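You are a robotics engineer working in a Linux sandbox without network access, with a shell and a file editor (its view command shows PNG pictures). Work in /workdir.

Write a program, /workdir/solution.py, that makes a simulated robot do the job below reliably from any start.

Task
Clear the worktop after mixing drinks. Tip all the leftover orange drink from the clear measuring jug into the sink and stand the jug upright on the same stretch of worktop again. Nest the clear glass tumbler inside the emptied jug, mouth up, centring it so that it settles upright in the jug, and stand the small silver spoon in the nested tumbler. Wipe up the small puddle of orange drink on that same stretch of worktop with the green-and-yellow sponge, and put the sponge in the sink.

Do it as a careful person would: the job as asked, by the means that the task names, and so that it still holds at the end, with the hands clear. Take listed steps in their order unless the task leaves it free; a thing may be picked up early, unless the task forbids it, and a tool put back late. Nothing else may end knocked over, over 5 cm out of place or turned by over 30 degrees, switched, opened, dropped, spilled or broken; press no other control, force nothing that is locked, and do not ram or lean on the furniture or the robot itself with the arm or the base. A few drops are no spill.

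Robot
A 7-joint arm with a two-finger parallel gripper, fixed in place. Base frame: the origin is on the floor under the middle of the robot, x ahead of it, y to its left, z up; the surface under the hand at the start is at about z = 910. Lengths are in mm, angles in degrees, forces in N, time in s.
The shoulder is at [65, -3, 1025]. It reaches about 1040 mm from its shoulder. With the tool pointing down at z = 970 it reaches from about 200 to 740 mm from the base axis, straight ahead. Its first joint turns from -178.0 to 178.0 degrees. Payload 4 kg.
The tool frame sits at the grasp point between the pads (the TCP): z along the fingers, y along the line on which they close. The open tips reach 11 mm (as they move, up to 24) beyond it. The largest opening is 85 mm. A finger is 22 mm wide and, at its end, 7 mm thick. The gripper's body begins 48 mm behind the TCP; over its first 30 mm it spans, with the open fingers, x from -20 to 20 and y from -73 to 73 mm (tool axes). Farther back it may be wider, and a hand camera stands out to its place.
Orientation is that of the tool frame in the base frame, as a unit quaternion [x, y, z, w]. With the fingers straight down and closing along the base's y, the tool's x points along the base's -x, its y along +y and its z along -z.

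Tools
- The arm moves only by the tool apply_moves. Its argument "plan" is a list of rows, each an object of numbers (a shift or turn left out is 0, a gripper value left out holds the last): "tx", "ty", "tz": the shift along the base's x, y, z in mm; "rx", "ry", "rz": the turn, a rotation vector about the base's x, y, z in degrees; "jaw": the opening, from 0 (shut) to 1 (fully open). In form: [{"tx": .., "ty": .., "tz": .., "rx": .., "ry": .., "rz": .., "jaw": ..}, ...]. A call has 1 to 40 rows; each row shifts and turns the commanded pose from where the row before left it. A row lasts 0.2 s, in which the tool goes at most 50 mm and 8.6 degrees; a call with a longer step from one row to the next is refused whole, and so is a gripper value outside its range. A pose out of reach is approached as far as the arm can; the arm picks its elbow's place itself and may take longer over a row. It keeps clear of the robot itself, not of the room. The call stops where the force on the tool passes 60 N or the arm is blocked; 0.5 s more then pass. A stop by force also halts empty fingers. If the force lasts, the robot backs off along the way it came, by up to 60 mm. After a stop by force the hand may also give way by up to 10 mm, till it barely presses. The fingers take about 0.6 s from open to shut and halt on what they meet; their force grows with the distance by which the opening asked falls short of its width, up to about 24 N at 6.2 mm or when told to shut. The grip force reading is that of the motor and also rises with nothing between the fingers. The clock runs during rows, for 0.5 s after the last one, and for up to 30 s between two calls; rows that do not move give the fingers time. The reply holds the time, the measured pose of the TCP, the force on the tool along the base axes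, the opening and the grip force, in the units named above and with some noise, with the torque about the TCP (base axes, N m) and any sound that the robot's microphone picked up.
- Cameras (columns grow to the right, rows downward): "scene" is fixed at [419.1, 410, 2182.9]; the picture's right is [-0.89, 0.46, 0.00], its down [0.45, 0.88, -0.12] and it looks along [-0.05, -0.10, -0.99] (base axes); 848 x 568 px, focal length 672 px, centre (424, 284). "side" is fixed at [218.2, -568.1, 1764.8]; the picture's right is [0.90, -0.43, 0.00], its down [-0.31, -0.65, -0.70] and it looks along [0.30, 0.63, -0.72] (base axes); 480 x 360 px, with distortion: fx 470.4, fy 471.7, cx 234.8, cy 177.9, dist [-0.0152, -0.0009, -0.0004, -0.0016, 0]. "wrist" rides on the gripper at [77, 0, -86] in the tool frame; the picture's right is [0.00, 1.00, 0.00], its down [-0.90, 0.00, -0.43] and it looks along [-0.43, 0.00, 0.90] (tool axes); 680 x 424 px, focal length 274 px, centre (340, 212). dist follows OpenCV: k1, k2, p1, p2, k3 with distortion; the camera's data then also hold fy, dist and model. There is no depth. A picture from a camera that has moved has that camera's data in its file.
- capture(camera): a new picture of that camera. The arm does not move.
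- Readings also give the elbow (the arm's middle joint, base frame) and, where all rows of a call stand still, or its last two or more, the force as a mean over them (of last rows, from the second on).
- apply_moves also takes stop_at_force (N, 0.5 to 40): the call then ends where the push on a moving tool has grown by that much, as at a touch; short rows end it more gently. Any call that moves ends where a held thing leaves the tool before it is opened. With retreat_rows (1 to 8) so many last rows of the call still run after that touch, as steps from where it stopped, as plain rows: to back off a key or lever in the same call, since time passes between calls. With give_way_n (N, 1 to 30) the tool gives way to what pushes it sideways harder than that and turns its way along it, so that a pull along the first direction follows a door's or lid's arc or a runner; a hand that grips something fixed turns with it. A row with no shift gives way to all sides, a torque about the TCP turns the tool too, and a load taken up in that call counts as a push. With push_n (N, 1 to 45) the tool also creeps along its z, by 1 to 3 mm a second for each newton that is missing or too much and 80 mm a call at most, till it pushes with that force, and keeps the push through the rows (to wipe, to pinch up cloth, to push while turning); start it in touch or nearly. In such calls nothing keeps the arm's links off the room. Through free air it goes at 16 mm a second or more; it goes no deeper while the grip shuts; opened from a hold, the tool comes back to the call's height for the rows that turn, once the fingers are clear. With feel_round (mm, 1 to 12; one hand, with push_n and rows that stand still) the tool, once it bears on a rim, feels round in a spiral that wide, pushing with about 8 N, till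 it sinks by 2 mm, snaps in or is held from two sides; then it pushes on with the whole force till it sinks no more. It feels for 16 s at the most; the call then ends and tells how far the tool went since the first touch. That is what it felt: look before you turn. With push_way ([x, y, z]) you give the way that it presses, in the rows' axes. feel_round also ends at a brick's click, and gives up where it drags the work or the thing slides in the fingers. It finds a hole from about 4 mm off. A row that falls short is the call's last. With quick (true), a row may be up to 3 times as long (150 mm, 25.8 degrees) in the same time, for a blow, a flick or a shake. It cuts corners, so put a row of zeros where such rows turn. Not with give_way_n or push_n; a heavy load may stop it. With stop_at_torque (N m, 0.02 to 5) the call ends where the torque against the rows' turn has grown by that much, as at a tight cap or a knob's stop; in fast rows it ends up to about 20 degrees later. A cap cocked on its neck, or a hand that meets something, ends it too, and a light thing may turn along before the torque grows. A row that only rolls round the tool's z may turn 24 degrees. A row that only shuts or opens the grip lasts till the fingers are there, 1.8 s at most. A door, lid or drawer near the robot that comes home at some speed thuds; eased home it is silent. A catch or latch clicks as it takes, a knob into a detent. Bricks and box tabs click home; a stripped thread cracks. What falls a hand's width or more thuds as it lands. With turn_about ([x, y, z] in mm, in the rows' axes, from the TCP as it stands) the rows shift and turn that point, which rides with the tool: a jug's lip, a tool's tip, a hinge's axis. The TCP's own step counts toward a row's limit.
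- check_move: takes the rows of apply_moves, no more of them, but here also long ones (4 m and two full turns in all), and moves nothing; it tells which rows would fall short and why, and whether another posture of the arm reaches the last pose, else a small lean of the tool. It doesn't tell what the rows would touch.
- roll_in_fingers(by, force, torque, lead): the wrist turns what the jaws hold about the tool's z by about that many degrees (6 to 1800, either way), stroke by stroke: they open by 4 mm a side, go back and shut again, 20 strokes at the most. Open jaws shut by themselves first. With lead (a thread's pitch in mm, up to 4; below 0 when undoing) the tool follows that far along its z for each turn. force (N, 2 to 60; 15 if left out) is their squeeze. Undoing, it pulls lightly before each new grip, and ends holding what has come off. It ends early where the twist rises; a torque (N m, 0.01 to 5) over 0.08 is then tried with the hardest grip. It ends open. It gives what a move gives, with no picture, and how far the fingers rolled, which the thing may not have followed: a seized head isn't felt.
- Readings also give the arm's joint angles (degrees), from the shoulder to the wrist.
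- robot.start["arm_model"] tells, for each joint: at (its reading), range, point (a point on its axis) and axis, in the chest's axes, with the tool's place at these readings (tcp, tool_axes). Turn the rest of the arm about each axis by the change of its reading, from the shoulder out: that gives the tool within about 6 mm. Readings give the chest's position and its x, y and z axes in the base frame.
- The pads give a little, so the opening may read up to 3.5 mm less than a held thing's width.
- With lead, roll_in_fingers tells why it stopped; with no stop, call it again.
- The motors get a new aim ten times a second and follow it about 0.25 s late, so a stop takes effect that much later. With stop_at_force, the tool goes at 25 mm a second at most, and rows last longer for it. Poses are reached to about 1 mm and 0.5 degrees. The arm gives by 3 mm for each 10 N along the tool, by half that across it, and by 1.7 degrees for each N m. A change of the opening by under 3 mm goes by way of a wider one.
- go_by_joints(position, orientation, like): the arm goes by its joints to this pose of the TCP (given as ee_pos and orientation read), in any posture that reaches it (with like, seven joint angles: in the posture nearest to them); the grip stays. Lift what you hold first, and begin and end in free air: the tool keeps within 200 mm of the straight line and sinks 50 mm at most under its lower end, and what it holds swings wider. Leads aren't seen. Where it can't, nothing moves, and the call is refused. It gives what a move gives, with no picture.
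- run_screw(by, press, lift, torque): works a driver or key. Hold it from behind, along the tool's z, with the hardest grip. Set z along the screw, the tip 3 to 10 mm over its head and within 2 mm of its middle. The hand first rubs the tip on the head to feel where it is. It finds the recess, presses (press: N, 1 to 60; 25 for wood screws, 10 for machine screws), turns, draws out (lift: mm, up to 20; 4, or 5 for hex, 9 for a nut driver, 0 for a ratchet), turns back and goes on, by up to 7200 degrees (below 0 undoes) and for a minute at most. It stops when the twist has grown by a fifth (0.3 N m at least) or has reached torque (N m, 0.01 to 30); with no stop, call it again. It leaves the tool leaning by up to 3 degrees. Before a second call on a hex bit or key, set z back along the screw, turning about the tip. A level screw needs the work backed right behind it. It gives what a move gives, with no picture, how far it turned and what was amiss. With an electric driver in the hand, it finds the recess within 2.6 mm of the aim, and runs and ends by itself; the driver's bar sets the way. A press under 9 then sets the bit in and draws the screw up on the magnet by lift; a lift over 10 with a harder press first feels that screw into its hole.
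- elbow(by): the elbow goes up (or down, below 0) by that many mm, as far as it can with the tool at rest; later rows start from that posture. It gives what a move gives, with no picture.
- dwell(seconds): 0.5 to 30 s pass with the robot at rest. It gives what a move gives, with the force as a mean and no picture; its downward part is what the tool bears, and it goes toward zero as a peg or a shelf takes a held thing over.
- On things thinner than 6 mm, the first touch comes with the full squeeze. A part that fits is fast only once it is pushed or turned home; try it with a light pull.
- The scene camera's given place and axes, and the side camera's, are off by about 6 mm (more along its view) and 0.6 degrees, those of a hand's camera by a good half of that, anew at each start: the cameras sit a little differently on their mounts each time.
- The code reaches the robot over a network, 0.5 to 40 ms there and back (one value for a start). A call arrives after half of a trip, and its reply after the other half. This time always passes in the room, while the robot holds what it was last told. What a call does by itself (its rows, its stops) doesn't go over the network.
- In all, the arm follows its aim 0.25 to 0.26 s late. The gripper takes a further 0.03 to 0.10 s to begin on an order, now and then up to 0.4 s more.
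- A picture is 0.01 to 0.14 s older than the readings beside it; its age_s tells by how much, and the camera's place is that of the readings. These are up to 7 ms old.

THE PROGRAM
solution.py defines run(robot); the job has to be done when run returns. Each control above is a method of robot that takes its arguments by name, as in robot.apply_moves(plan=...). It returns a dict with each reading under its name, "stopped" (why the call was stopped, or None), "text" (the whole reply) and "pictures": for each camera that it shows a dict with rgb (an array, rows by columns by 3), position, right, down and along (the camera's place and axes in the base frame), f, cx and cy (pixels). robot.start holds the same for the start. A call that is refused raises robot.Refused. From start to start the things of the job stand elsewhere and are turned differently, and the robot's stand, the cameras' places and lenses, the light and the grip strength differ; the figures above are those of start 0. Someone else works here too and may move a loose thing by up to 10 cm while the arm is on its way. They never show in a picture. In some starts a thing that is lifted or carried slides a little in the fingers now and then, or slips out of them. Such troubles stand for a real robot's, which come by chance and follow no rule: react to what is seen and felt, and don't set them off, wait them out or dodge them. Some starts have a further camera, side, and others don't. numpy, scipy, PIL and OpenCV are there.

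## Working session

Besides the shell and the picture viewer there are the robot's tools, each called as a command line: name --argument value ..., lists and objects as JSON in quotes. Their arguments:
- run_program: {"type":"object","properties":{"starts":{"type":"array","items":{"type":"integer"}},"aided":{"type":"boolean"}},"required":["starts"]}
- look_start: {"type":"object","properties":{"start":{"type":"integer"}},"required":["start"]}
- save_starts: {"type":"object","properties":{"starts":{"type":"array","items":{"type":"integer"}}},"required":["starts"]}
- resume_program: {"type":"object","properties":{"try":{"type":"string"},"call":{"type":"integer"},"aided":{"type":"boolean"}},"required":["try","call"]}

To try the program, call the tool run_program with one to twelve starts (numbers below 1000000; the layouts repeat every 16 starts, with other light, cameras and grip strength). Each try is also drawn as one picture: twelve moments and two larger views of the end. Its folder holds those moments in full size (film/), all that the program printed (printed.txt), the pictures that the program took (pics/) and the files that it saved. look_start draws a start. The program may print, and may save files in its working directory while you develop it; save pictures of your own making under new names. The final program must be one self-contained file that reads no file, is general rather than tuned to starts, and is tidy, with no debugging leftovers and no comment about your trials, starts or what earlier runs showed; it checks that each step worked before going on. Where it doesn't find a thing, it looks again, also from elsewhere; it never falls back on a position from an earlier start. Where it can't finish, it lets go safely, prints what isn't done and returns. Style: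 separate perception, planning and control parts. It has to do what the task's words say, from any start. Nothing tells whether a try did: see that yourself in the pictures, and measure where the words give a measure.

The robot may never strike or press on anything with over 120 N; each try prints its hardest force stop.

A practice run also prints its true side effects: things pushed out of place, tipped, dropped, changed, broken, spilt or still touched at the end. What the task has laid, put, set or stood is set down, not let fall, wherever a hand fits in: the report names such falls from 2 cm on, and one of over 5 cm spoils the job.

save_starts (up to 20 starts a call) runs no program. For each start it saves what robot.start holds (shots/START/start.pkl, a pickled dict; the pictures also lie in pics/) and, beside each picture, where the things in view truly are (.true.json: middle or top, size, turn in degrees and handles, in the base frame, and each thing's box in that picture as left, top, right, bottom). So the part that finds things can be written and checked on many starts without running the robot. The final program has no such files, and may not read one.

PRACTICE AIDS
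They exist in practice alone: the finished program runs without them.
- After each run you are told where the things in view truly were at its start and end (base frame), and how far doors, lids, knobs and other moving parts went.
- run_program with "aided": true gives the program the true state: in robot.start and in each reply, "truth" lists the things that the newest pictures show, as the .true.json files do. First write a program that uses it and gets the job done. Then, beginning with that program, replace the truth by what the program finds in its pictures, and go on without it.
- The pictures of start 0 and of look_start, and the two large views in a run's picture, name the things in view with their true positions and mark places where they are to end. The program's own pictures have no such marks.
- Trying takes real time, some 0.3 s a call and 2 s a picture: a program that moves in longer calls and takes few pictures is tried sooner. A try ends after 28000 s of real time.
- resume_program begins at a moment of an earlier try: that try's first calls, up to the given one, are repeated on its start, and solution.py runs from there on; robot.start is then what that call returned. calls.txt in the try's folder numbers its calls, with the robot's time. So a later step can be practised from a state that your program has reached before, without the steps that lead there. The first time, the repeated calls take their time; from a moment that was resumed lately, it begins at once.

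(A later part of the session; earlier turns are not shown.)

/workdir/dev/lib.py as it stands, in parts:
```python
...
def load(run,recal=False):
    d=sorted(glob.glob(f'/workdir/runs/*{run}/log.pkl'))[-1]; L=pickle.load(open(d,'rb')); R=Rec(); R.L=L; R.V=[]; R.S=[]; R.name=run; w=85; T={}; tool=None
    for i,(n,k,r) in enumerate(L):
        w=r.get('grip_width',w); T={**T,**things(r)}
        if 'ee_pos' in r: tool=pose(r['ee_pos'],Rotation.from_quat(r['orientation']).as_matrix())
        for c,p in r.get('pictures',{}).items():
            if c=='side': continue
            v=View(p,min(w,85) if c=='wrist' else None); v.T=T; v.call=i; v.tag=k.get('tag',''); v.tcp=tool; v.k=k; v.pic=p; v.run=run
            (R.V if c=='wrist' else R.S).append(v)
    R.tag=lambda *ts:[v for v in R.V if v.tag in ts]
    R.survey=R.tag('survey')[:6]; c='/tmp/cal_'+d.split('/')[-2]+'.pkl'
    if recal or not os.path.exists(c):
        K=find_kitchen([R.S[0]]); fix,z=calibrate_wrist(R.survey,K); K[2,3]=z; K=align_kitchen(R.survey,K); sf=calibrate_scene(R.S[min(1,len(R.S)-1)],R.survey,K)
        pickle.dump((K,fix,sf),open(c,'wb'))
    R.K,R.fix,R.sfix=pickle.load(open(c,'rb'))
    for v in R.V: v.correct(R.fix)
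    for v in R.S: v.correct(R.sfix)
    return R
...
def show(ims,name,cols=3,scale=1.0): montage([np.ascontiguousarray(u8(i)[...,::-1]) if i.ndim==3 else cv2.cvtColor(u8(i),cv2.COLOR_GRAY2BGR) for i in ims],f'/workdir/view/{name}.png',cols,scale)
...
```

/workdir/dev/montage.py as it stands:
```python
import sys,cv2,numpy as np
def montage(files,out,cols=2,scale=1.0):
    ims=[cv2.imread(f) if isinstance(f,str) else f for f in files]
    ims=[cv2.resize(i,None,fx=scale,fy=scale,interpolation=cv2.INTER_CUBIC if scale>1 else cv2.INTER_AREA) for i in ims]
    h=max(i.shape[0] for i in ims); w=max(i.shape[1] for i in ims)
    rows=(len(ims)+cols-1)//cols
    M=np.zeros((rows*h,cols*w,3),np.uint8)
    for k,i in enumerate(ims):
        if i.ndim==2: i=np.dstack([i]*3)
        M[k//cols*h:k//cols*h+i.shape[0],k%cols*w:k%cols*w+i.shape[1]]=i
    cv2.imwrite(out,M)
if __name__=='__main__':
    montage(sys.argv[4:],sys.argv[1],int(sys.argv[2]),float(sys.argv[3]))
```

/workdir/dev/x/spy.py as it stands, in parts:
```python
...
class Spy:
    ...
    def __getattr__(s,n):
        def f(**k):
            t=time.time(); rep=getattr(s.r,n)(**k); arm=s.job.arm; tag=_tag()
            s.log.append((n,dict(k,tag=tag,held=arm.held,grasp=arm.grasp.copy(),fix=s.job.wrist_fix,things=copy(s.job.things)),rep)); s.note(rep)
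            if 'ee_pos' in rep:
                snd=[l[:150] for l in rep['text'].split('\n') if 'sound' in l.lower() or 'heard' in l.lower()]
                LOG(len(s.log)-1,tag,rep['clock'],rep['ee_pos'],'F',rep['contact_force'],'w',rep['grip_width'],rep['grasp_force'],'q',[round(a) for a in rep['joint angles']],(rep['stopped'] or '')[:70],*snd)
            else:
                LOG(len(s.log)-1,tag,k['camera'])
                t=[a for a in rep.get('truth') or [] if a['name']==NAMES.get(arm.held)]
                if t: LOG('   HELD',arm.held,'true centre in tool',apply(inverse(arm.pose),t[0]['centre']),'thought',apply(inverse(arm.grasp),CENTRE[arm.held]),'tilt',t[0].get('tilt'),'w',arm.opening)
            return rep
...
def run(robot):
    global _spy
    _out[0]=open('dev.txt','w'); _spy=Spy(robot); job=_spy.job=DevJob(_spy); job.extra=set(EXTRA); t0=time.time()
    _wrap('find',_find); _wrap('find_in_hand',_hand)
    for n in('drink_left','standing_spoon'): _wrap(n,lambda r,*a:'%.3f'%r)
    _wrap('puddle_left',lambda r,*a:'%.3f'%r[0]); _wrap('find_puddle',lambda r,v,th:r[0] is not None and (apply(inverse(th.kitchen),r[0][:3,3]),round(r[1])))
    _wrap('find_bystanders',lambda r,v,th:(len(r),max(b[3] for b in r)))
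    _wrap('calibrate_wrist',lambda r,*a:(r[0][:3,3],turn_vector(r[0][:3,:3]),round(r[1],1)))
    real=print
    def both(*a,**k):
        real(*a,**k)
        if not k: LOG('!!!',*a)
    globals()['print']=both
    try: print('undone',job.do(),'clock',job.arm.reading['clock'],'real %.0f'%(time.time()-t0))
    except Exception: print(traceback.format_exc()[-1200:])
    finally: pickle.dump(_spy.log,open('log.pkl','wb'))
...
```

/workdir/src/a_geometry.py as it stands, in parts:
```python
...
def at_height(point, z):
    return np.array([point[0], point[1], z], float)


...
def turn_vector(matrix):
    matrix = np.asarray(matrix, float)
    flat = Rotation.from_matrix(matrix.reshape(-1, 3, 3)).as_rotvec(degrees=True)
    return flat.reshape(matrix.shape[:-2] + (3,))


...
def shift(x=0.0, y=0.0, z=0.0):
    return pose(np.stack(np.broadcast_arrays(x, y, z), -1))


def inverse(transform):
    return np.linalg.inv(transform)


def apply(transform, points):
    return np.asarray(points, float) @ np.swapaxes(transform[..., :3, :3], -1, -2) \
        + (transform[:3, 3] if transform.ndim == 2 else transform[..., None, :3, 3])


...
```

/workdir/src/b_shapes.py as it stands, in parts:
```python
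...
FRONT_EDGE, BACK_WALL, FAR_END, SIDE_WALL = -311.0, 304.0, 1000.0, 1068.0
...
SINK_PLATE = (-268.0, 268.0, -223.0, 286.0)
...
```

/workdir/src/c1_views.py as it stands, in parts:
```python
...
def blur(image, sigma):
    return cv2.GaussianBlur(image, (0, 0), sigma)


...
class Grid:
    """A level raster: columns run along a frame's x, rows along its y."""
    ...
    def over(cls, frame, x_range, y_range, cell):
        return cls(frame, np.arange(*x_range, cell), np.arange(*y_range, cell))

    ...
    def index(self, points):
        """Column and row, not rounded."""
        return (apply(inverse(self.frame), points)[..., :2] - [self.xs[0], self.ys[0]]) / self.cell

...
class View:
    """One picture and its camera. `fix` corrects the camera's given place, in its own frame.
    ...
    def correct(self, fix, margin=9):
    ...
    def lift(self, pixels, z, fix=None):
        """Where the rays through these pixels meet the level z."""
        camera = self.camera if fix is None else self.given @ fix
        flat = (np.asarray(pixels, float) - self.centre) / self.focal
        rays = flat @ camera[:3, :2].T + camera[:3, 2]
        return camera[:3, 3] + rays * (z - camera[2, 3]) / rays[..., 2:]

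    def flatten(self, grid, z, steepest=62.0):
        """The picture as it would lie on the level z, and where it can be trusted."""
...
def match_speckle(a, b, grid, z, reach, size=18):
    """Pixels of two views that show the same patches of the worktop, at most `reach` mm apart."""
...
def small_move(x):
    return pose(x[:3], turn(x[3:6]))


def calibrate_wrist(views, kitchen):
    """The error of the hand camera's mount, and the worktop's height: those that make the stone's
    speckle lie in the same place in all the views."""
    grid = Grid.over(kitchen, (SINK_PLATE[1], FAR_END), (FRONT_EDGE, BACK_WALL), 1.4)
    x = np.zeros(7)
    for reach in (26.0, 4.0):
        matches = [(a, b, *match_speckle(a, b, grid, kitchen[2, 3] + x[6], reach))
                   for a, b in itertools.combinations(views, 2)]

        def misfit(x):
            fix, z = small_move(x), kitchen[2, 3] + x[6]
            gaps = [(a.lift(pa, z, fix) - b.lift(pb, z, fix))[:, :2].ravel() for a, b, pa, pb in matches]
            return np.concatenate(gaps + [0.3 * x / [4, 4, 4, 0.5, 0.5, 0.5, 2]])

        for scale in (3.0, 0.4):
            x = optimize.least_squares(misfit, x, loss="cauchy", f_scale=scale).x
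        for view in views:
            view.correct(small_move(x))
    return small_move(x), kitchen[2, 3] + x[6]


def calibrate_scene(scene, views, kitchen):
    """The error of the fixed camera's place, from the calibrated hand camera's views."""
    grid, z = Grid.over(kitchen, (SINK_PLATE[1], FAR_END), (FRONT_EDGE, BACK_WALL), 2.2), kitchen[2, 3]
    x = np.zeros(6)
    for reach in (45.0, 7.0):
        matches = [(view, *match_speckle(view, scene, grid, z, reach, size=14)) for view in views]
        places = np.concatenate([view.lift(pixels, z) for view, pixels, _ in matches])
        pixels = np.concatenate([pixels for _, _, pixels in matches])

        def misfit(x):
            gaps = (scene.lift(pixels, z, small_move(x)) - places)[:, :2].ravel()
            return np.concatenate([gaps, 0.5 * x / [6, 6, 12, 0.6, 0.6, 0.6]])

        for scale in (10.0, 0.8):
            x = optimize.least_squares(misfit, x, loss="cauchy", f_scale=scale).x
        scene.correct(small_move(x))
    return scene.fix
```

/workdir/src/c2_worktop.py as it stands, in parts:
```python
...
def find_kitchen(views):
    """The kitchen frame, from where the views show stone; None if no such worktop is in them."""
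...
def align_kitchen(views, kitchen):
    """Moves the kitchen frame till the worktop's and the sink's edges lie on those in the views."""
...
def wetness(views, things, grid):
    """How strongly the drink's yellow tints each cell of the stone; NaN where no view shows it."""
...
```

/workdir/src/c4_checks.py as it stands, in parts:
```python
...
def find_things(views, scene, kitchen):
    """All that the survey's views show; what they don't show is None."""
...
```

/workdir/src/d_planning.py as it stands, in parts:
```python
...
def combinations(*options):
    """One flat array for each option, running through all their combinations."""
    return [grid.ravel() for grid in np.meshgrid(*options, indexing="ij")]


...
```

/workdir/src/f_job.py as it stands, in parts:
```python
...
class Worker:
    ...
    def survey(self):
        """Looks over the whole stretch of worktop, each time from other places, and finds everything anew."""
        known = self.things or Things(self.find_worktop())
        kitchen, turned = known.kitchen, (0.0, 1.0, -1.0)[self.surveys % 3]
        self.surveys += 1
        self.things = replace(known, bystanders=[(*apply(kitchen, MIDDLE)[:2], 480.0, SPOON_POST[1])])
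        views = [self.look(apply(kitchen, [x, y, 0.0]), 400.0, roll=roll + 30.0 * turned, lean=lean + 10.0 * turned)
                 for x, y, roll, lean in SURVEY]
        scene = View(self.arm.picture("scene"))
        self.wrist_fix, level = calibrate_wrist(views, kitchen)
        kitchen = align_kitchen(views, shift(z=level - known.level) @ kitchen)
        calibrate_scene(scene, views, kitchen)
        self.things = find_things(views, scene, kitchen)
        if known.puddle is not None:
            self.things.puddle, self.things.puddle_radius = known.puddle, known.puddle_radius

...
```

```bash
cd /workdir && cut -c1-190 runs/009_start33/dev.txt | sed -n 1,190p | grep -v "travel/swing"
```

```text
1 survey/find_worktop scene
6 survey/look/snap wrist
8 survey/look/snap wrist
11 survey/look/snap wrist
13 survey/look/snap wrist
15 survey/look/snap wrist
18 survey/look/snap wrist
19 survey scene
   # calibrate_wrist (array([ 2.9, -0.2, -1.2]), array([-0.1, -0.1,  0.2]), np.float64(911.8)) t3.1
   # find jug n6 score 34.5 at [761.3 274.6] err [-1.8 -0.8  2.3] yaw -1 t4.5
   # find tumbler n6 score 37.2 at [645.6 213.6] err [-0.4 -0.4  1.8] yaw 55 t1.1
   # find spoon n6 score 47.8 at [686.6  76.4] err [-1.4 -0.6  1.8] yaw -1 t5.4
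   # find sponge n6 score 22.2 at [671.9 450.9] err [1.9 0.9 1.3] yaw -7 t1.8
   # find_bystanders (24, np.float64(146.0)) t0.9
   # find_puddle False t0.2
20 empty_jug/take/pick_up/set_fingers 51.1 [428.2, 271.1, 1203.1] F [0.5, -0.2, 0.5] w 34.3 0.2 q [22, 16, -2, 62, -18, 97, 74] 
21 empty_jug/take/pick_up/set_fingers/rest 52.1 [428.2, 271.1, 1203.1] F [0.2, -0.5, 0.0] w 34.3 0.1 q [22, 16, -2, 62, -18, 97, 74] 
24 empty_jug/take/pick_up/aimed/snap wrist
   # find jug n1 score 15.0 at [761.2 274.9] err [-1.6 -0.1  2.3] yaw 0 t0.6
25 empty_jug/take/pick_up/feel 60.4 [766.5, 216.9, 1064.2] F [0.2, -0.2, -0.3] w 34.3 0.0 q [16, 40, 1, 53, -4, 57, -2] 
26 empty_jug/take/pick_up/aimed/snap wrist
   # find jug n1 score 16.9 at [761.7 275.4] err [-1.2  0.3  2.3] yaw 0 t0.6
27 empty_jug/take/pick_up/feel 62.5 [771.4, 219.0, 1047.9] F [-0.2, 0.0, 0.1] w 34.3 0.0 q [16, 41, 1, 54, -4, 55, -2] 
28 empty_jug/take/pick_up/close_on/set_fingers 63.6 [771.4, 219.1, 1047.8] F [0.2, 0.5, 0.4] w 5.5 29.0 q [17, 41, 1, 54, -3, 55, -2] 
29 empty_jug/take/pick_up/close_on/set_fingers/rest 64.6 [771.4, 219.0, 1047.8] F [0.5, 0.6, 0.6] w 5.5 29.0 q [17, 41, 1, 54, -3, 55, -2] 
30 empty_jug/take/pick_up/go 65.8 [771.6, 217.5, 1068.2] F [0.5, 1.8, -2.4] w 5.5 28.8 q [17, 41, 1, 51, -3, 59, -2] 
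31 empty_jug/take/pick_up/go 68.5 [771.7, 217.6, 1173.6] F [0.4, 0.6, -2.2] w 5.5 28.7 q [16, 45, 2, 22, -3, 82, -3] 
32 empty_jug/take/pick_up/snap wrist
   HELD jug true centre in tool [-23.9 -39.9  63.8] thought [-23.5 -40.7  62.9] tilt 0 w 5.5
   # find_in_hand jug score 16.2 apart 14.7 centre [-25.7 -42.7  66.4] turn [ 2.8  0.4 -0.3] t2.2
33 empty_jug/go 75.4 [416.9, 529.5, 1172.5] F [-0.4, -0.7, -3.3] w 5.5 28.8 q [45, 25, -14, 60, 1, 66, 2] 
34 empty_jug/snap wrist
   HELD jug true centre in tool [-24.  -39.7  63.9] thought [-23.5 -40.7  62.9] tilt 1 w 5.5
   # find_in_hand jug score 17.6 apart 11.3 centre [-25.3 -42.7  64.9] turn [2.1 0.2 0.2] t2.1
35 empty_jug/go 80.5 [375.8, 529.7, 1132.4] F [-0.6, -0.1, -3.1] w 4.9 28.3 q [89, 19, 10, 106, 91, 45, -75] 
36 empty_jug/go 86.2 [269.5, 531.8, 1128.6] F [-0.5, -0.1, -1.1] w 5.2 27.2 q [107, 51, 18, 117, 115, 99, -103] 
37 empty_jug/rest 89.7 [269.6, 531.7, 1128.7] F [0.5, -0.2, -1.8] w 5.2 28.0 q [107, 51, 18, 117, 115, 99, -103] 
38 empty_jug/go 95.4 [418.4, 528.4, 1173.6] F [-0.4, 0.0, -2.0] w 5.2 28.0 q [44, 25, -16, 60, 2, 66, 1] 
39 empty_jug/snap wrist
   HELD jug true centre in tool [-21.1 -39.7  67.9] thought [-23.5 -40.7  62.9] tilt 3 w 5.2
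   # find_in_hand jug score 12.4 apart 19.6 centre [-22.9 -43.3  68.5] turn [ 3.2  1.2 -2. ] t2.1
   # drink_left 0.005 t0.0
40 stand_jug/move_jug/put/go 105.1 [489.3, 79.2, 1093.9] F [-0.3, -1.3, -0.8] w 4.1 27.5 q [29, 0, 7, 104, 20, 53, -48] 
41 stand_jug/move_jug/put/snap wrist
   HELD jug true centre in tool [-16.5 -40.4  72.1] thought [-22.9 -43.3  68.5] tilt 7 w 4.1
   # find_in_hand jug score 14.4 apart 27.8 centre [-17.9 -41.5  70.1] turn [-0.8  5.  -1.5] t2.7
42 stand_jug/move_jug/put/go 112.3 [491.0, 79.7, 1092.8] F [0.5, 0.7, -0.7] w 4.1 27.0 q [27, 2, 9, 100, 13, 57, -41] 
43 stand_jug/move_jug/put/snap wrist
   HELD jug true centre in tool [-17.2 -40.6  72.2] thought [-17.9 -41.5  70.1] tilt 1 w 4.1
   # find_in_hand jug score 13.9 apart 2.3 centre [-18.4 -41.6  70.4] turn [ 0.  -0.4 -0.1] t2.2
44 stand_jug/move_jug/put/lower/feel 116.2 [491.3, 79.0, 1065.1] F [0.1, -0.4, -1.4] w 4.1 27.1 q [26, 3, 9, 104, 13, 52, -42] 
45 stand_jug/move_jug/put/lower/feel 118.2 [490.8, 80.4, 1054.1] F [-1.7, 0.6, -2.0] w 4.1 27.6 q [26, 4, 9, 106, 14, 50, -43] stopped in row 7: the force on the tool changed by as much as w
46 stand_jug/move_jug/put/let_go/set_fingers 119.1 [490.8, 80.4, 1054.1] F [1.0, -0.1, 0.4] w 33.8 0.2 q [26, 4, 9, 106, 14, 50, -43] 
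47 stand_jug/move_jug/put/let_go/set_fingers/rest 120.1 [490.8, 80.4, 1054.1] F [-0.4, 0.7, -0.3] w 33.8 0.1 q [26, 4, 9, 106, 14, 50, -43] 
48 stand_jug/move_jug/put/go 122.2 [478.1, 82.7, 1113.4] F [-0.7, -0.4, 0.5] w 33.8 0.1 q [27, 0, 8, 98, 13, 61, -42] 
49 stand_jug/move_jug/put/snap wrist
   # find jug n1 score 14.9 at [512.3 132.3] err [-2.   0.5  2.3] yaw -0 t0.6
50 nest_tumbler/take_for_jug/take/pick_up/set_fingers 124.0 [478.1, 82.7, 1113.2] F [-0.3, -1.3, 0.5] w 85.2 0.0 q [27, 0, 8, 99, 13, 61, -42] 
51 nest_tumbler/take_for_jug/take/pick_up/set_fingers/rest 125.1 [478.1, 82.7, 1113.2] F [0.3, -0.3, -0.1] w 85.2 0.0 q [27, 0, 8, 99, 13, 61, -42] 
   MOVED measuring jug [518.0, 118.0, 982.0] -> [581.0, 91.0, 982.0] yaw -75.0 -75.0 tilt 0
54 nest_tumbler/take_for_jug/take/pick_up/aimed/snap wrist
   # find tumbler n1 score 17.8 at [646.8 214.5] err [0.8 0.5 1.8] yaw 55 t0.0
55 nest_tumbler/take_for_jug/take/pick_up/feel 132.1 [646.3, 215.2, 1022.7] F [-0.3, -0.3, -0.1] w 85.2 0.1 q [20, 48, -1, 38, 1, 94, 0] 
56 nest_tumbler/take_for_jug/take/pick_up/aimed/snap wrist
   # find tumbler n1 score 13.4 at [647.3 214. ] err [ 1.3 -0.   1.8] yaw 55 t0.0
57 nest_tumbler/take_for_jug/take/pick_up/feel 133.8 [647.1, 214.0, 1003.3] F [0.4, 0.1, 0.3] w 85.2 0.0 q [20, 48, -1, 42, 1, 91, 0] 
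58 nest_tumbler/take_for_jug/take/pick_up/close_on/set_fingers 135.2 [647.1, 213.9, 1003.6] F [-1.0, 0.4, 0.0] w 78.4 29.5 q [20, 48, -1, 42, 1, 91, 0] 
59 nest_tumbler/take_for_jug/take/pick_up/close_on/set_fingers/rest 136.2 [647.1, 213.9, 1003.6] F [-0.1, 0.6, 0.6] w 78.4 29.8 q [20, 48, -1, 42, 1, 91, 0] 
60 nest_tumbler/take_for_jug/take/pick_up/go 137.2 [647.5, 213.9, 1018.9] F [0.0, 0.5, -2.2] w 78.4 29.6 q [20, 48, -1, 39, 1, 94, 0] 
61 nest_tumbler/take_for_jug/take/pick_up/go 138.3 [640.5, 210.9, 1029.0] F [0.1, -0.1, -2.0] w 78.4 29.6 q [20, 46, -1, 40, 1, 94, 0] 
62 nest_tumbler/take_for_jug/take/pick_up/snap wrist
   HELD tumbler true centre in tool [-0.4 -0.4 48. ] thought [ 0.  -0.  45.4] tilt 0 w 78.4
   # find_in_hand tumbler score 18.9 apart 3.8 centre [-0.9 -0.2 45.9] turn [-0.1 -0.5  0.6] t1.3
63 nest_tumbler/go 144.8 [513.3, 132.0, 1171.1] F [0.0, 0.2, -3.3] w 77.8 28.9 q [15, 15, -2, 67, 0, 88, 0] 
64 nest_tumbler/snap wrist
   HELD tumbler true centre in tool [-5.9 -0.  49.8] thought [ 0.  -0.  45.4] tilt 7 w 77.8
   # find_in_hand tumbler score 22.1 apart 15.7 centre [-3.8 -0.3 47.4] turn [-0.7 -3.   0.4] t1.4
   # find jug n1 score 15.3 at [576.6 105.7] err [-0.6  0.9  2.3] yaw 1 t0.5
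65 nest_tumbler/go 149.4 [577.9, 103.3, 1172.3] F [0.1, -0.3, -2.6] w 77.6 28.3 q [11, 30, 0, 42, -1, 105, 5] 
66 nest_tumbler/snap wrist
   HELD tumbler true centre in tool [-5.3  0.1 50.1] thought [-3.8 -0.3 47.4] tilt 1 w 77.6
   # find_in_hand tumbler score 21.8 apart 2.9 centre [-3.7  0.5 47.4] turn [-0.5  0.1 -0.3] t1.6
   # find jug n1 score 12.9 at [576.5 105.4] err [-0.8  0.6  2.3] yaw -0 t0.8
67 nest_tumbler/lower/feel 157.5 [577.8, 104.3, 1061.0] F [-0.3, -0.7, -2.0] w 77.6 28.8 q [10, 28, -1, 66, 0, 83, 5] 
68 nest_tumbler/lower/feel 161.1 [578.4, 104.0, 1030.7] F [0.0, 0.2, -2.7] w 77.6 28.2 q [10, 29, -1, 71, 0, 78, 5] stopped in row 15: the force on the tool changed by as much as was ask
   MOVED tumbler [575.0, 104.0, 981.0] -> [576.0, 104.0, 960.0] yaw 119.0 118.0 tilt 0
69 nest_tumbler/let_go/set_fingers 162.0 [578.5, 104.1, 1031.0] F [0.6, 0.4, -0.2] w 85.6 0.0 q [10, 29, -1, 71, 0, 78, 5] 
70 nest_tumbler/let_go/set_fingers/rest 163.0 [578.4, 104.1, 1030.7] F [-0.1, 0.5, 0.7] w 85.6 0.0 q [10, 29, -1, 71, 0, 78, 5] 
71 nest_tumbler/go 166.7 [577.6, 105.4, 1171.3] F [0.5, 0.0, -0.1] w 85.6 0.0 q [11, 30, 0, 43, -1, 104, 4] 
72 nest_tumbler/snap wrist
   # find jug n1 score 17.7 at [578.3 102.4] err [-0.9  0.6  2.3] yaw 1 t0.7
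   # find tumbler n1 score 20.1 at [576.7 104. ] err [0.7 0.  1.8] yaw 62 t0.0
75 stand_spoon/look/snap wrist
77 stand_spoon/look/snap wrist
   # standing_spoon 3.521 t0.4
78 stand_spoon/stand_spoon/take_for_jug/move_jug/pick_up/set_fingers 178.2 [535.2, 93.7, 1175.1] F [-0.2, -0.2, 0.5] w 33.6 0.1 q [12, 9, 1, 76, 0, 75, 1] 
79 stand_spoon/stand_spoon/take_for_jug/move_jug/pick_up/set_fingers/rest 179.2 [535.2, 93.7, 1175.1] F [0.6, -0.4, 0.0] w 33.6 0.0 q [12, 9, 1, 76, 0, 75, 1] 
81 stand_spoon/stand_spoon/take_for_jug/move_jug/pick_up/aimed/snap wrist
   # find jug n1 score 15.5 at [578.3 102.1] err [-1.5  0.2  2.3] yaw -2 t0.8
82 stand_spoon/stand_spoon/take_for_jug/move_jug/pick_up/feel 184.8 [549.7, 51.5, 1060.5] F [-0.2, 0.5, 0.3] w 33.6 0.1 q [4, 24, 1, 74, -4, 81, -32] 
83 stand_spoon/stand_spoon/take_for_jug/move_jug/pick_up/aimed/snap wrist
   # find jug n1 score 12.6 at [577.9 102. ] err [-1.5  0.2  2.3] yaw -0 t0.7
84 stand_spoon/stand_spoon/take_for_jug/move_jug/pick_up/feel 187.0 [550.5, 51.6, 1042.0] F [0.0, -0.6, 0.1] w 33.6 0.1 q [4, 24, 1, 76, -4, 78, -32] 
85 stand_spoon/stand_spoon/take_for_jug/move_jug/pick_up/close_on/set_fingers 188.1 [550.6, 51.7, 1042.1] F [0.1, 0.6, 0.2] w 5.2 28.1 q [4, 24, 1, 76, -4, 78, -32] 
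86 stand_spoon/stand_spoon/take_for_jug/move_jug/pick_up/close_on/set_fingers/rest 189.1 [550.6, 51.7, 1042.1] F [0.4, 0.9, 0.4] w 5.2 28.2 q [4, 24, 1, 76, -4, 78, -32] 
   MOVED tumbler [575.0, 103.0, 960.0] -> [574.0, 101.0, 980.0] yaw 118.0 118.0 tilt 1
87 stand_spoon/stand_spoon/take_for_jug/move_jug/pick_up/go 190.2 [550.4, 51.5, 1063.2] F [0.0, 0.7, -4.1] w 5.2 28.1 q [5, 24, 1, 73, -3, 82, -33] 
   MOVED tumbler [574.0, 101.0, 980.0] -> [575.0, 102.0, 1004.0] yaw 118.0 118.0 tilt 1
88 stand_spoon/stand_spoon/take_for_jug/move_jug/pick_up/go 191.7 [550.9, 51.5, 1086.5] F [0.4, -0.1, -4.4] w 5.2 27.9 q [4, 24, 1, 69, -4, 86, -33] 
89 stand_spoon/stand_spoon/take_for_jug/move_jug/pick_up/snap wrist
   HELD jug true centre in tool [ 10.4 -41.3  63.3] thought [ 10.1 -42.9  61.5] tilt 1 w 5.2
   # find_in_hand jug score 10.5 apart 7.8 centre [  8.5 -45.   63.1] turn [-0.8 -1.  -0.7] t3.4
   MOVED tumbler [575.0, 102.0, 1004.0] -> [507.0, 133.0, 1000.0] yaw 118.0 119.0 tilt 1
90 stand_spoon/stand_spoon/take_for_jug/move_jug/put/go 199.1 [483.5, 82.7, 1082.9] F [0.0, 0.9, -3.8] w 5.2 28.3 q [8, 15, -1, 83, -3, 80, -37] 
91 stand_spoon/stand_spoon/take_for_jug/move_jug/put/snap wrist
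   HELD jug true centre in tool [  9.9 -41.7  63.7] thought [ 10.1 -42.9  61.5] tilt 1 w 5.2
   # find_in_hand jug score 9.3 apart 11.3 centre [  7.1 -44.3  64. ] turn [-0.5 -1.8  0.1] t2.5
   MOVED tumbler [507.0, 133.0, 1000.0] -> [507.0, 133.0, 970.0] yaw 119.0 119.0 tilt 1
92 stand_spoon/stand_spoon/take_for_jug/move_jug/put/lower/feel 203.2 [483.6, 82.4, 1053.7] F [0.3, -0.2, -4.0] w 5.2 27.5 q [8, 16, -1, 87, -3, 75, -37] 
   MOVED tumbler [507.0, 133.0, 970.0] -> [507.0, 134.0, 960.0] yaw 119.0 119.0 tilt 0
93 stand_spoon/stand_spoon/take_for_jug/move_jug/put/lower/feel 205.1 [483.6, 83.4, 1042.9] F [0.1, 0.3, -2.6] w 5.2 28.7 q [8, 16, -1, 89, -3, 73, -36] stopped in row 7: the force on the to
94 stand_spoon/stand_spoon/take_for_jug/move_jug/put/let_go/set_fingers 206.0 [483.6, 83.3, 1043.1] F [0.6, -0.1, -0.8] w 33.8 0.0 q [8, 16, -1, 89, -3, 73, -36] 
95 stand_spoon/stand_spoon/take_for_jug/move_jug/put/let_go/set_fingers/rest 207.0 [483.6, 83.4, 1042.9] F [-0.6, -0.3, -0.3] w 33.8 0.1 q [8, 16, -1, 89, -3, 73, -36] 
96 stand_spoon/stand_spoon/take_for_jug/move_jug/put/go 209.1 [481.6, 80.9, 1102.4] F [-0.6, -0.4, -0.5] w 33.8 0.1 q [8, 14, 0, 80, -3, 84, -37] 
97 stand_spoon/stand_spoon/take_for_jug/move_jug/put/snap wrist
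   # find jug n1 score 13.5 at [509.6 132.7] err [-1.1  0.8  2.3] yaw -1 t0.6
98 stand_spoon/stand_spoon/take_for_jug/take/pick_up/set_fingers 210.5 [481.6, 81.0, 1102.3] F [-0.2, -1.1, 0.1] w 29.8 0.0 q [8, 14, 0, 80, -3, 84, -37] 
99 stand_spoon/stand_spoon/take_for_jug/take/pick_up/set_fingers/rest 211.5 [481.6, 81.0, 1102.3] F [-0.6, 0.1, -0.1] w 29.8 0.1 q [8, 14, 0, 80, -3, 84, -37] 
103 stand_spoon/stand_spoon/take_for_jug/take/pick_up/aimed/snap wrist
   # find spoon n1 score 19.8 at [687.5  76.1] err [-0.5 -0.9  1.8] yaw -0 t1.8
104 stand_spoon/stand_spoon/take_for_jug/take/pick_up/feel 223.6 [664.7, 35.5, 956.4] F [-0.7, 0.4, 0.1] w 29.8 0.0 q [-3, 41, -3, 64, -8, 70, 63] 
105 stand_spoon/stand_spoon/take_for_jug/take/pick_up/aimed/snap wrist
   # find spoon n1 score 18.2 at [687.6  76.3] err [-0.4 -0.7  1.8] yaw -0 t2.2
106 stand_spoon/stand_spoon/take_for_jug/take/pick_up/lower/feel 226.8 [665.7, 37.1, 949.0] F [0.5, 0.3, 0.3] w 29.8 0.0 q [-3, 42, -3, 65, -7, 69, 64] 
107 stand_spoon/stand_spoon/take_for_jug/take/pick_up/lower/feel 229.7 [665.7, 38.7, 934.9] F [-0.1, -0.1, 0.9] w 29.8 0.1 q [-2, 42, -1, 66, -9, 67, 65] stopped in row 11: the force on the 
108 stand_spoon/stand_spoon/take_for_jug/take/pick_up/close_on/set_fingers 230.6 [666.3, 37.6, 935.8] F [1.3, -0.7, 1.0] w 11.2 29.9 q [-2, 42, -1, 66, -9, 67, 65] 
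109 stand_spoon/stand_spoon/take_for_jug/take/pick_up/close_on/set_fingers/rest 231.6 [666.3, 37.6, 935.8] F [2.2, -0.8, 2.6] w 11.2 29.8 q [-2, 42, -1, 66, -9, 67, 65] 
110 stand_spoon/stand_spoon/take_for_jug/take/pick_up/go 232.8 [665.4, 37.3, 952.2] F [0.5, -0.2, 0.5] w 11.2 30.0 q [-2, 41, -1, 64, -9, 70, 64] 
111 stand_spoon/stand_spoon/take_for_jug/take/pick_up/go 234.5 [644.0, 34.5, 1007.6] F [0.3, -0.1, -0.6] w 11.2 29.7 q [-2, 36, -1, 63, -8, 76, 64] 
112 stand_spoon/stand_spoon/take_for_jug/take/pick_up/snap wrist
   HELD spoon true centre in tool [41.5 -0.  25.2] thought [40.3  0.8 21.5] tilt 0 w 11.2
   # find_in_hand spoon score 7.3 apart 6.1 centre [40.5  0.  24.6] turn [-0.5 -0.8  0. ] t1.7
116 stand_spoon/stand_spoon/snap wrist
   HELD spoon true centre in tool [40.9 -0.4 24.3] thought [40.3  0.8 21.5] tilt 70 w 11.2
   # find_in_hand spoon score 5.4 apart 7.9 centre [40.5  1.8 21.6] turn [-1.4 -1.  -1.4] t1.9
117 stand_spoon/stand_spoon/lower/feel 252.4 [521.7, 119.1, 1074.4] F [0.2, -0.2, -1.0] w 11.2 29.8 q [48, 22, -1, 104, 63, 76, 56] 
118 stand_spoon/stand_spoon/lower/feel 254.4 [522.3, 119.0, 1061.4] F [1.0, 0.2, -0.8] w 11.2 30.1 q [48, 23, -1, 105, 64, 74, 54] stopped in row 8: the force on the tool changed by as much 
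   MOVED spoon [522.0, 120.0, 1014.0] -> [522.0, 117.0, 1006.0] yaw 134.0 133.0 tilt 59
119 stand_spoon/stand_spoon/let_go/set_fingers 255.4 [521.5, 118.7, 1061.6] F [0.1, -0.3, 0.4] w 29.5 0.0 q [48, 23, -1, 105, 64, 75, 54] 
120 stand_spoon/stand_spoon/let_go/set_fingers/rest 256.4 [521.5, 118.7, 1061.5] F [-0.3, 0.2, -0.5] w 29.5 0.0 q [48, 23, -1, 105, 64, 75, 54] 
121 stand_spoon/stand_spoon/go 260.3 [484.8, 156.6, 1142.1] F [-0.1, 0.2, -0.6] w 29.9 0.1 q [52, 18, -4, 96, 59, 88, 64] 
126 stand_spoon/stand_spoon/look/snap wrist
128 stand_spoon/stand_spoon/look/snap wrist
   # find jug n1 score 14.4 at [508.8 132.1] err [-1.7  0.2  2.3] yaw -1 t0.7
   # find tumbler n1 score 20.4 at [506.8 133.7] err [-0.2 -0.3  1.8] yaw 62 t0.0
   # standing_spoon 12.691 t0.4
!!! Trouble: the puddle is not to be seen
129 clear_hand/rise/go 273.8 [467.0, 120.1, 1175.1] F [0.1, 0.1, -0.3] w 30.0 0.0 q [17, 1, 0, 85, 0, 75, 0] 
```

View /workdir/runs/009_start33/film.png

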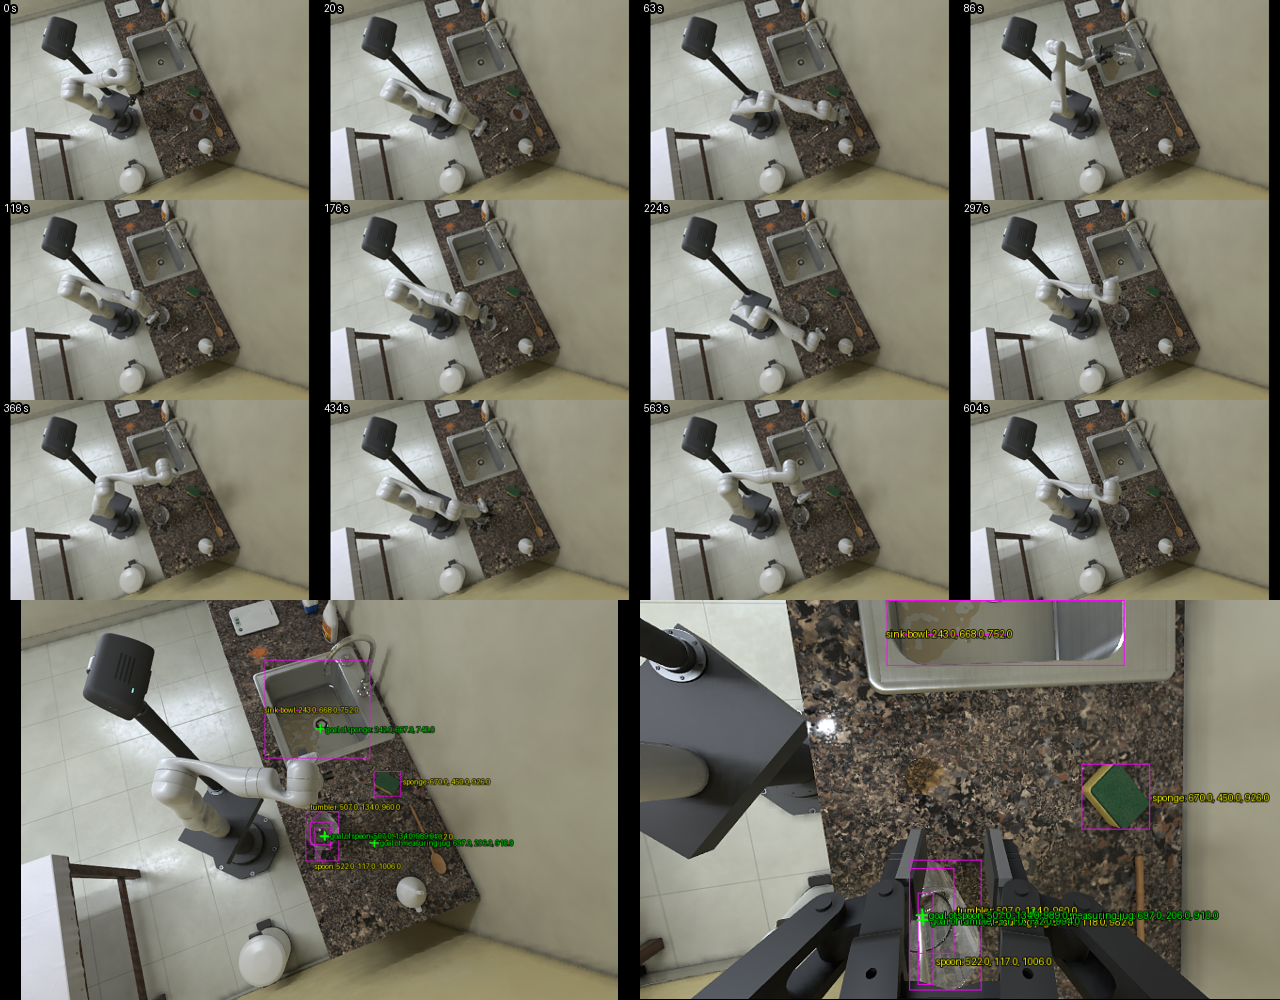

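```bash
cd /workdir && sed -i "s/things=copy(s.job.things))/things=s.job.things and dict(vars(s.job.things)))/" dev/x/spy.py && ls runs/009_start33/pics | head -24; cat runs/009_start33/pics/$(ls runs/009_start33/pics | grep json | head -1) | head -c 600; grep "#" runs/009_start33/dev.txt | grep -v "n1 \|in_hand" | sed -n 10,60p | cut -c1-150
```

```text
000_scene.json
000_scene.png
000_side.json
000_side.png
000_wrist.json
000_wrist.png
001_scene.json
001_scene.png
008_wrist.json
008_wrist.png
010_wrist.json
010_wrist.png
014_wrist.json
014_wrist.png
017_wrist.json
017_wrist.png
019_wrist.json
019_wrist.png
023_wrist.json
023_wrist.png
024_scene.json
024_scene.png
031_wrist.json
031_wrist.png
{"position": [571.0, -47.9, 2111.1], "right": [0.9068, 0.4215, 0.0], "down": [0.4044, -0.87, -0.282], "along": [-0.1189, 0.2557, -0.9594], "f": 424.8, "cx": 424.0, "cy": 284.0, "age_s": 0.136}   # standing_spoon 12.691 t0.4
   # calibrate_wrist (array([ 3.3, -0.7, -3.4]), array([-0.1, -0.2,  0.3]), np.float64(913.5)) t2.6
   # find jug n6 score 24.1 at [509.4 132.5] err [-0.9  0.7  4. ] yaw -0 t4.6
   # find tumbler n6 score 20.1 at [507.9 134.4] err [ 0.9  0.4 -0.5] yaw 62 t0.9
   # find spoon n6 score 16.1 at [903.3 426.4] err [381.3 309.4 -83.5] yaw -4 t6.4
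   # find sponge n6 score 20.8 at [673.5 451.2] err [3.5 1.2 3. ] yaw -7 t2.4
   # find tumbler n6 score 23.1 at [507.7 134.4] err [0.7 0.4 3.5] yaw 62 t0.1
   # standing_spoon 8.576 t0.9
   # find_bystanders (28, np.float64(186.0)) t1.2
   # find_puddle False t0.2
   # calibrate_wrist (array([ 3.1, -0.5,  0.6]), array([-0. , -0.2,  0. ]), np.float64(909.4)) t2.5
   # find jug n6 score 23.5 at [509.5 132.7] err [-0.8  0.9 -0.1] yaw -0 t4.4
   # find tumbler n6 score 18.1 at [507.  134.2] err [ 0.   0.2 -4.6] yaw 62 t0.9
   # find spoon n6 score 12.9 at [850.3 132.7] err [328.3  15.7 -87.6] yaw -23 t5.8
   # find sponge n6 score 21.0 at [667.4 452.7] err [-2.6  2.7 -1.1] yaw -6 t2.0
   # find tumbler n6 score 28.1 at [507.8 134.6] err [ 0.8  0.6 -0.6] yaw 62 t0.1
   # standing_spoon 11.092 t0.8
   # find_bystanders (28, np.float64(166.0)) t1.0
   # find_puddle False t0.2
   # calibrate_wrist (array([ 3.2, -1.2, -0.5]), array([-0.1, -0.2,  0.1]), np.float64(910.5)) t3.2
   # find jug n6 score 21.8 at [509.7 132.6] err [-0.7  0.8  1. ] yaw -0 t4.9
   # find tumbler n6 score 20.7 at [507.  134.2] err [-0.   0.2 -3.5] yaw 62 t0.9
   # find spoon n6 score 14.9 at [742.9 589.5] err [220.9 472.5 -86.5] yaw -4 t6.0
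   # find sponge n6 score 21.2 at [673.2 452.2] err [ 3.2  2.2 -0. ] yaw -6 t2.1
   # find tumbler n6 score 22.9 at [507.7 134.5] err [0.7 0.5 0.5] yaw 62 t0.1
   # standing_spoon 6.563 t0.8
   # find_bystanders (25, np.float64(146.0)) t0.9
   # find_puddle False t0.2
   # calibrate_wrist (array([ 3.7, -0.9, -2.4]), array([-0.2, -0.2,  0.2]), np.float64(912.3)) t2.8
   # find jug n6 score 25.2 at [509.5 132.4] err [-1.   0.6  2.8] yaw -1 t4.8
   # find tumbler n6 score 23.7 at [507.  134.2] err [-0.   0.2 -1.7] yaw 62 t1.2
   # find spoon n6 score 16.0 at [902.6 427.4] err [380.6 310.4 -84.7] yaw -4 t6.9
   # find sponge n6 score 21.1 at [673.2 451.6] err [3.2 1.6 1.8] yaw -6 t2.1
   # find tumbler n6 score 26.5 at [507.5 134. ] err [0.5 0.  2.3] yaw 62 t0.1
   # standing_spoon 8.909 t0.8
   # find_bystanders (31, np.float64(206.0)) t1.2
   # find_puddle False t0.2
   # calibrate_wrist (array([ 2.8, -0.7, -0.5]), array([-0.1, -0.2,  0.1]), np.float64(910.6)) t2.7
   # find jug n6 score 22.6 at [509.5 132.7] err [-0.9  0.9  1.1] yaw -0 t4.5
   # find tumbler n6 score 18.6 at [507.1 134.3] err [ 0.1  0.3 -3.4] yaw 62 t1.0
   # find spoon n6 score 11.8 at [848.9 135.7] err [326.9  18.7 -86.4] yaw -22 t6.1
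   # find sponge n6 score 21.6 at [667.9 452.5] err [-2.1  2.5  0.1] yaw -7 t2.0
   # find tumbler n6 score 26.8 at [507.8 134.6] err [0.8 0.6 0.6] yaw 62 t0.1
   # standing_spoon 11.673 t0.9
   # find_bystanders (26, np.float64(166.0)) t1.0
   # find_puddle False t0.2
   # calibrate_wrist (array([ 2.9, -1.2, -0.6]), array([-0.1, -0.2,  0. ]), np.float64(909.9)) t2.7
   # find jug n6 score 21.5 at [510.2 132.2] err [0.1 0.4 0.4] yaw 1 t4.5
   # find tumbler n6 score 19.6 at [507.2 134.2] err [ 0.2  0.2 -4.1] yaw 62 t0.9
   # find spoon n6 score 18.4 at [744.8 588.4] err [222.8 471.4 -87.1] yaw 7 t6.1
   # find sponge n6 score 21.6 at [673.1 452.7] err [ 3.1  2.7 -0.6] yaw -7 t2.0
```

```bash
cd /workdir && python3 - <<'E'
def sub(path, old, new, count=1):
    s=open(path).read()
    assert s.count(old)==1, (path, old, s.count(old))
    open(path,'w').write(s.replace(old,new))
V='/workdir/src/c1_views.py'
s=open(V).read(); a=s.index('def calibrate_wrist'); b=s.index('def calibrate_scene')
s=s[:a]+'''def calibrate_wrist(views, kitchen):
    """The error of the hand camera's mount: that which makes the stone's speckle lie in the same
    place in all the views. The views are put right by it."""
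    grid, z = Grid.over(kitchen, (SINK_PLATE[1], FAR_END), (FRONT_EDGE, BACK_WALL), 1.4), kitchen[2, 3]
    x = np.zeros(6)
    for reach in (26.0, 4.0):
        matches = [(a, b, *match_speckle(a, b, grid, z, reach)) for a, b in itertools.combinations(views, 2)]

        def misfit(x):
            fix = small_move(x)
            gaps = [(a.lift(pa, z, fix) - b.lift(pb, z, fix))[:, :2].ravel() for a, b, pa, pb in matches]
            return np.concatenate(gaps + [0.3 * x / [4, 4, 4, 0.5, 0.5, 0.5]])

        for scale in (3.0, 0.4):
            x = optimize.least_squares(misfit, x, loss="cauchy", f_scale=scale).x
        for view in views:
            view.correct(small_move(x))
    return small_move(x)


'''+s[b:]
open(V,'w').write(s)
J='/workdir/src/f_job.py'
sub(J,'''        self.wrist_fix, level = calibrate_wrist(views, kitchen)
        kitchen = align_kitchen(views, shift(z=level - known.level) @ kitchen)
''','''        self.wrist_fix = calibrate_wrist(views, kitchen)
        kitchen = align_kitchen(views, kitchen)
''')
sub('/workdir/dev/x/spy.py',"(r[0][:3,3],turn_vector(r[0][:3,:3]),round(r[1],1))","(r[:3,3],turn_vector(r[:3,:3]))")
sub('/workdir/dev/lib.py',"fix,z=calibrate_wrist(R.survey,K); K[2,3]=z; ","fix=calibrate_wrist(R.survey,K); ")
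open('/workdir/dev/lib.py','a').write('''
def loadpics(run):
    """Views from a run's pics folder (works for unaided runs too); opening is taken as 85 unless given."""
    d=sorted(glob.glob(f'/workdir/runs/*{run}'))[-1]; out=[]
    for f in sorted(glob.glob(d+'/pics/*.json')):
        if 'side' in f or 'true' in f: continue
        p=json.load(open(f)); p['rgb']=cv2.imread(f[:-4]+'png')[...,::-1]; v=View(p,85 if 'wrist' in f else None); v.file=f.split('/')[-1][:-5]; v.pic=p; out.append(v)
    return out
''')
E
rm -f /tmp/cal_*.pkl
cat > dev/q1.py <<'E'
from lib import *
V=loadpics('start33'); print([v.file for v in V[:12]])
K=find_kitchen([V[2]]); views=V[3:9]; scene=V[9]; fix=calibrate_wrist(views,K); K=align_kitchen(views,K); calibrate_scene(scene,views,K); print(fix[:3,3])
th=find_things(views,scene,K); Ki=inverse(K)
print([(*apply(Ki,at_height(b,0))[:2].round().astype(int).tolist(),round(b[2]),round(b[3])) for b in th.bystanders])
g=Grid.over(K,(250,1020),(-330,320),2.); w=wetness(views,th,g); b=blur(np.minimum(np.nan_to_num(w),0.25).astype(np.float32),6.); print(b[tuple(g.index(apply(K,[393,-160,0])).round().astype(int)[::-1])]*100)
ims=[128+600*np.nan_to_num(w)[::-1]]+[128+600*np.nan_to_num(wetness([v],th,g))[::-1] for v in views]+[v.flatten(g,910)[0][::-1] for v in views[-2:]]
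show(ims,'a',3,1.0)
E
timeout 300 python3 dev/q1.py
```

```text
['000_scene', '000_wrist', '001_scene', '008_wrist', '010_wrist', '014_wrist', '017_wrist', '019_wrist', '023_wrist', '024_scene', '031_wrist', '033_wrist']
[ 2.8 -0.1  0. ]
[(898, 58, 67, 23), (848, 212, 27, 23), (833, 211, 30, 23), (813, 209, 27, 23), (785, 207, 18, 23), (758, 207, 15, 23), (733, 207, 14, 23), (708, 206, 15, 23), (682, 206, 15, 23), (658, 206, 15, 23), (632, 207, 15, 23), (608, 206, 15, 23), (583, 206, 14, 23), (885, 55, 56, 46), (876, 47, 48, 66), (885, 53, 27, 86), (855, 28, 32, 86), (853, 26, 23, 106), (875, 40, 19, 106), (891, 64, 15, 106), (850, 21, 11, 126), (888, 61, 18, 126), (883, 54, 11, 146)]
7.2924623
```

View /workdir/view/a.png

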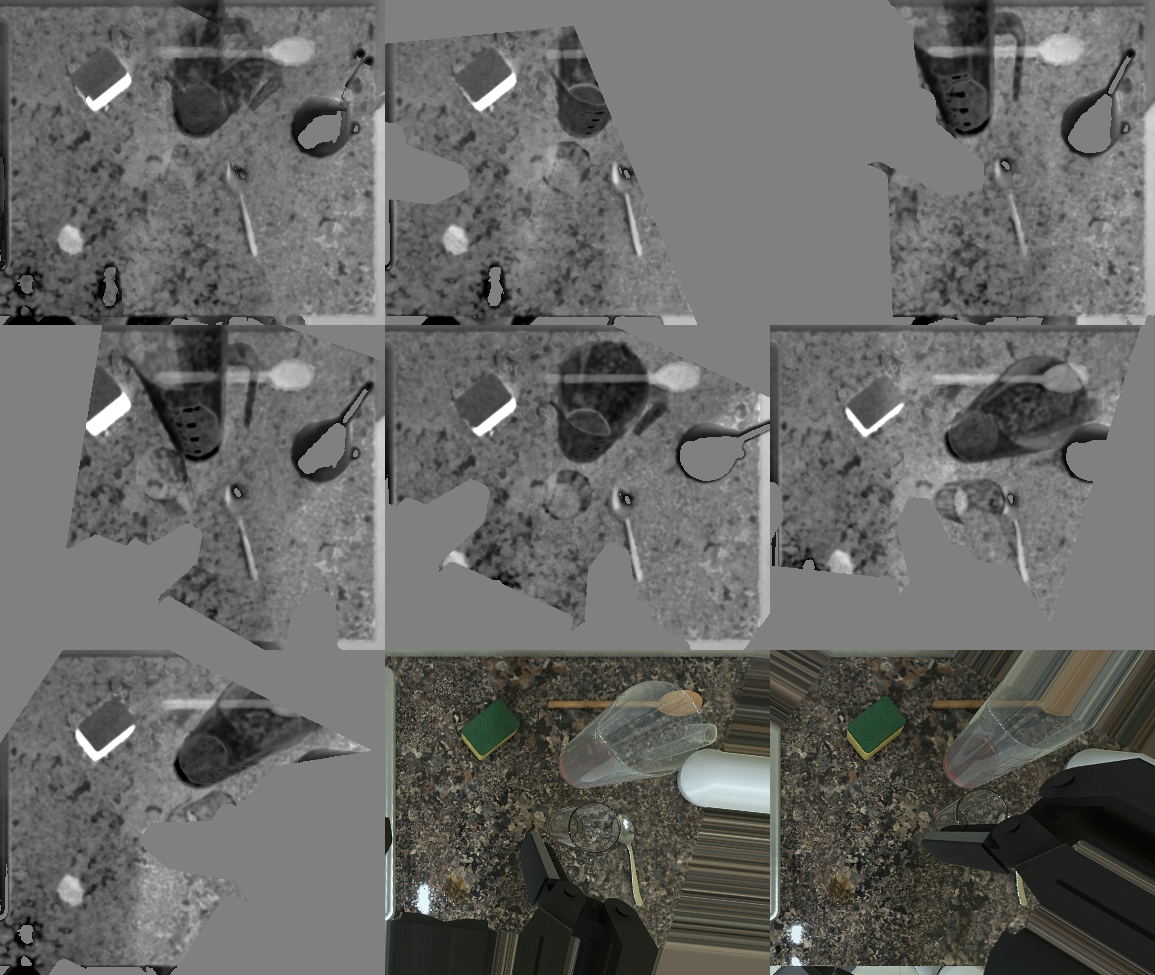

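```bash
cd /workdir && grep -n -A22 "^def find_puddle" src/c2_worktop.py; grep -n "find_puddle" dev/x/spy.py
```

```text
154:def find_puddle(views, things):
155-    """The puddle's pose, or None, and its radius."""
156-    grid = Grid.over(things.kitchen, (SINK_PLATE[1], FAR_END), (FRONT_EDGE, BACK_WALL), 2.0)
157-    points = grid.points(things.level)
158-    free = on_stone(things.kitchen, points, 4.0) & ~footprints(things, grid, 8.0)
159-    for x, y, radius, _ in things.bystanders:
160-        free &= np.hypot(points[..., 0] - x, points[..., 1] - y) > radius + 8.0
161-    wet = np.where(free, np.nan_to_num(wetness(views, things, grid)), 0.0).astype(np.float32)
162-    column, row, strength = summit(blur(np.minimum(wet, 0.25), 6.0))
163-    if strength < 0.05:
164-        return None, 0.0
165-    stain = opened(blur(wet, 1.5) > 0.4 * strength, 2)
166-    labels, _ = ndimage.label(cv2.circle(stain.astype(np.uint8), (round(column), round(row)), 5, 1, -1))
167-    rows, columns = np.nonzero(labels == labels[round(row), round(column)])
168-    (column, row), radius = cv2.minEnclosingCircle(np.column_stack([columns, rows]).astype(np.float32))
169-    return pose(grid.place(column, row, things.level)), radius * grid.cell
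66:    _wrap('puddle_left',lambda r,*a:'%.3f'%r[0]); _wrap('find_puddle',lambda r,v,th:r[0] is not None and (apply(inverse(th.kitchen),r[0][:3,3]),round(r[1])))
```

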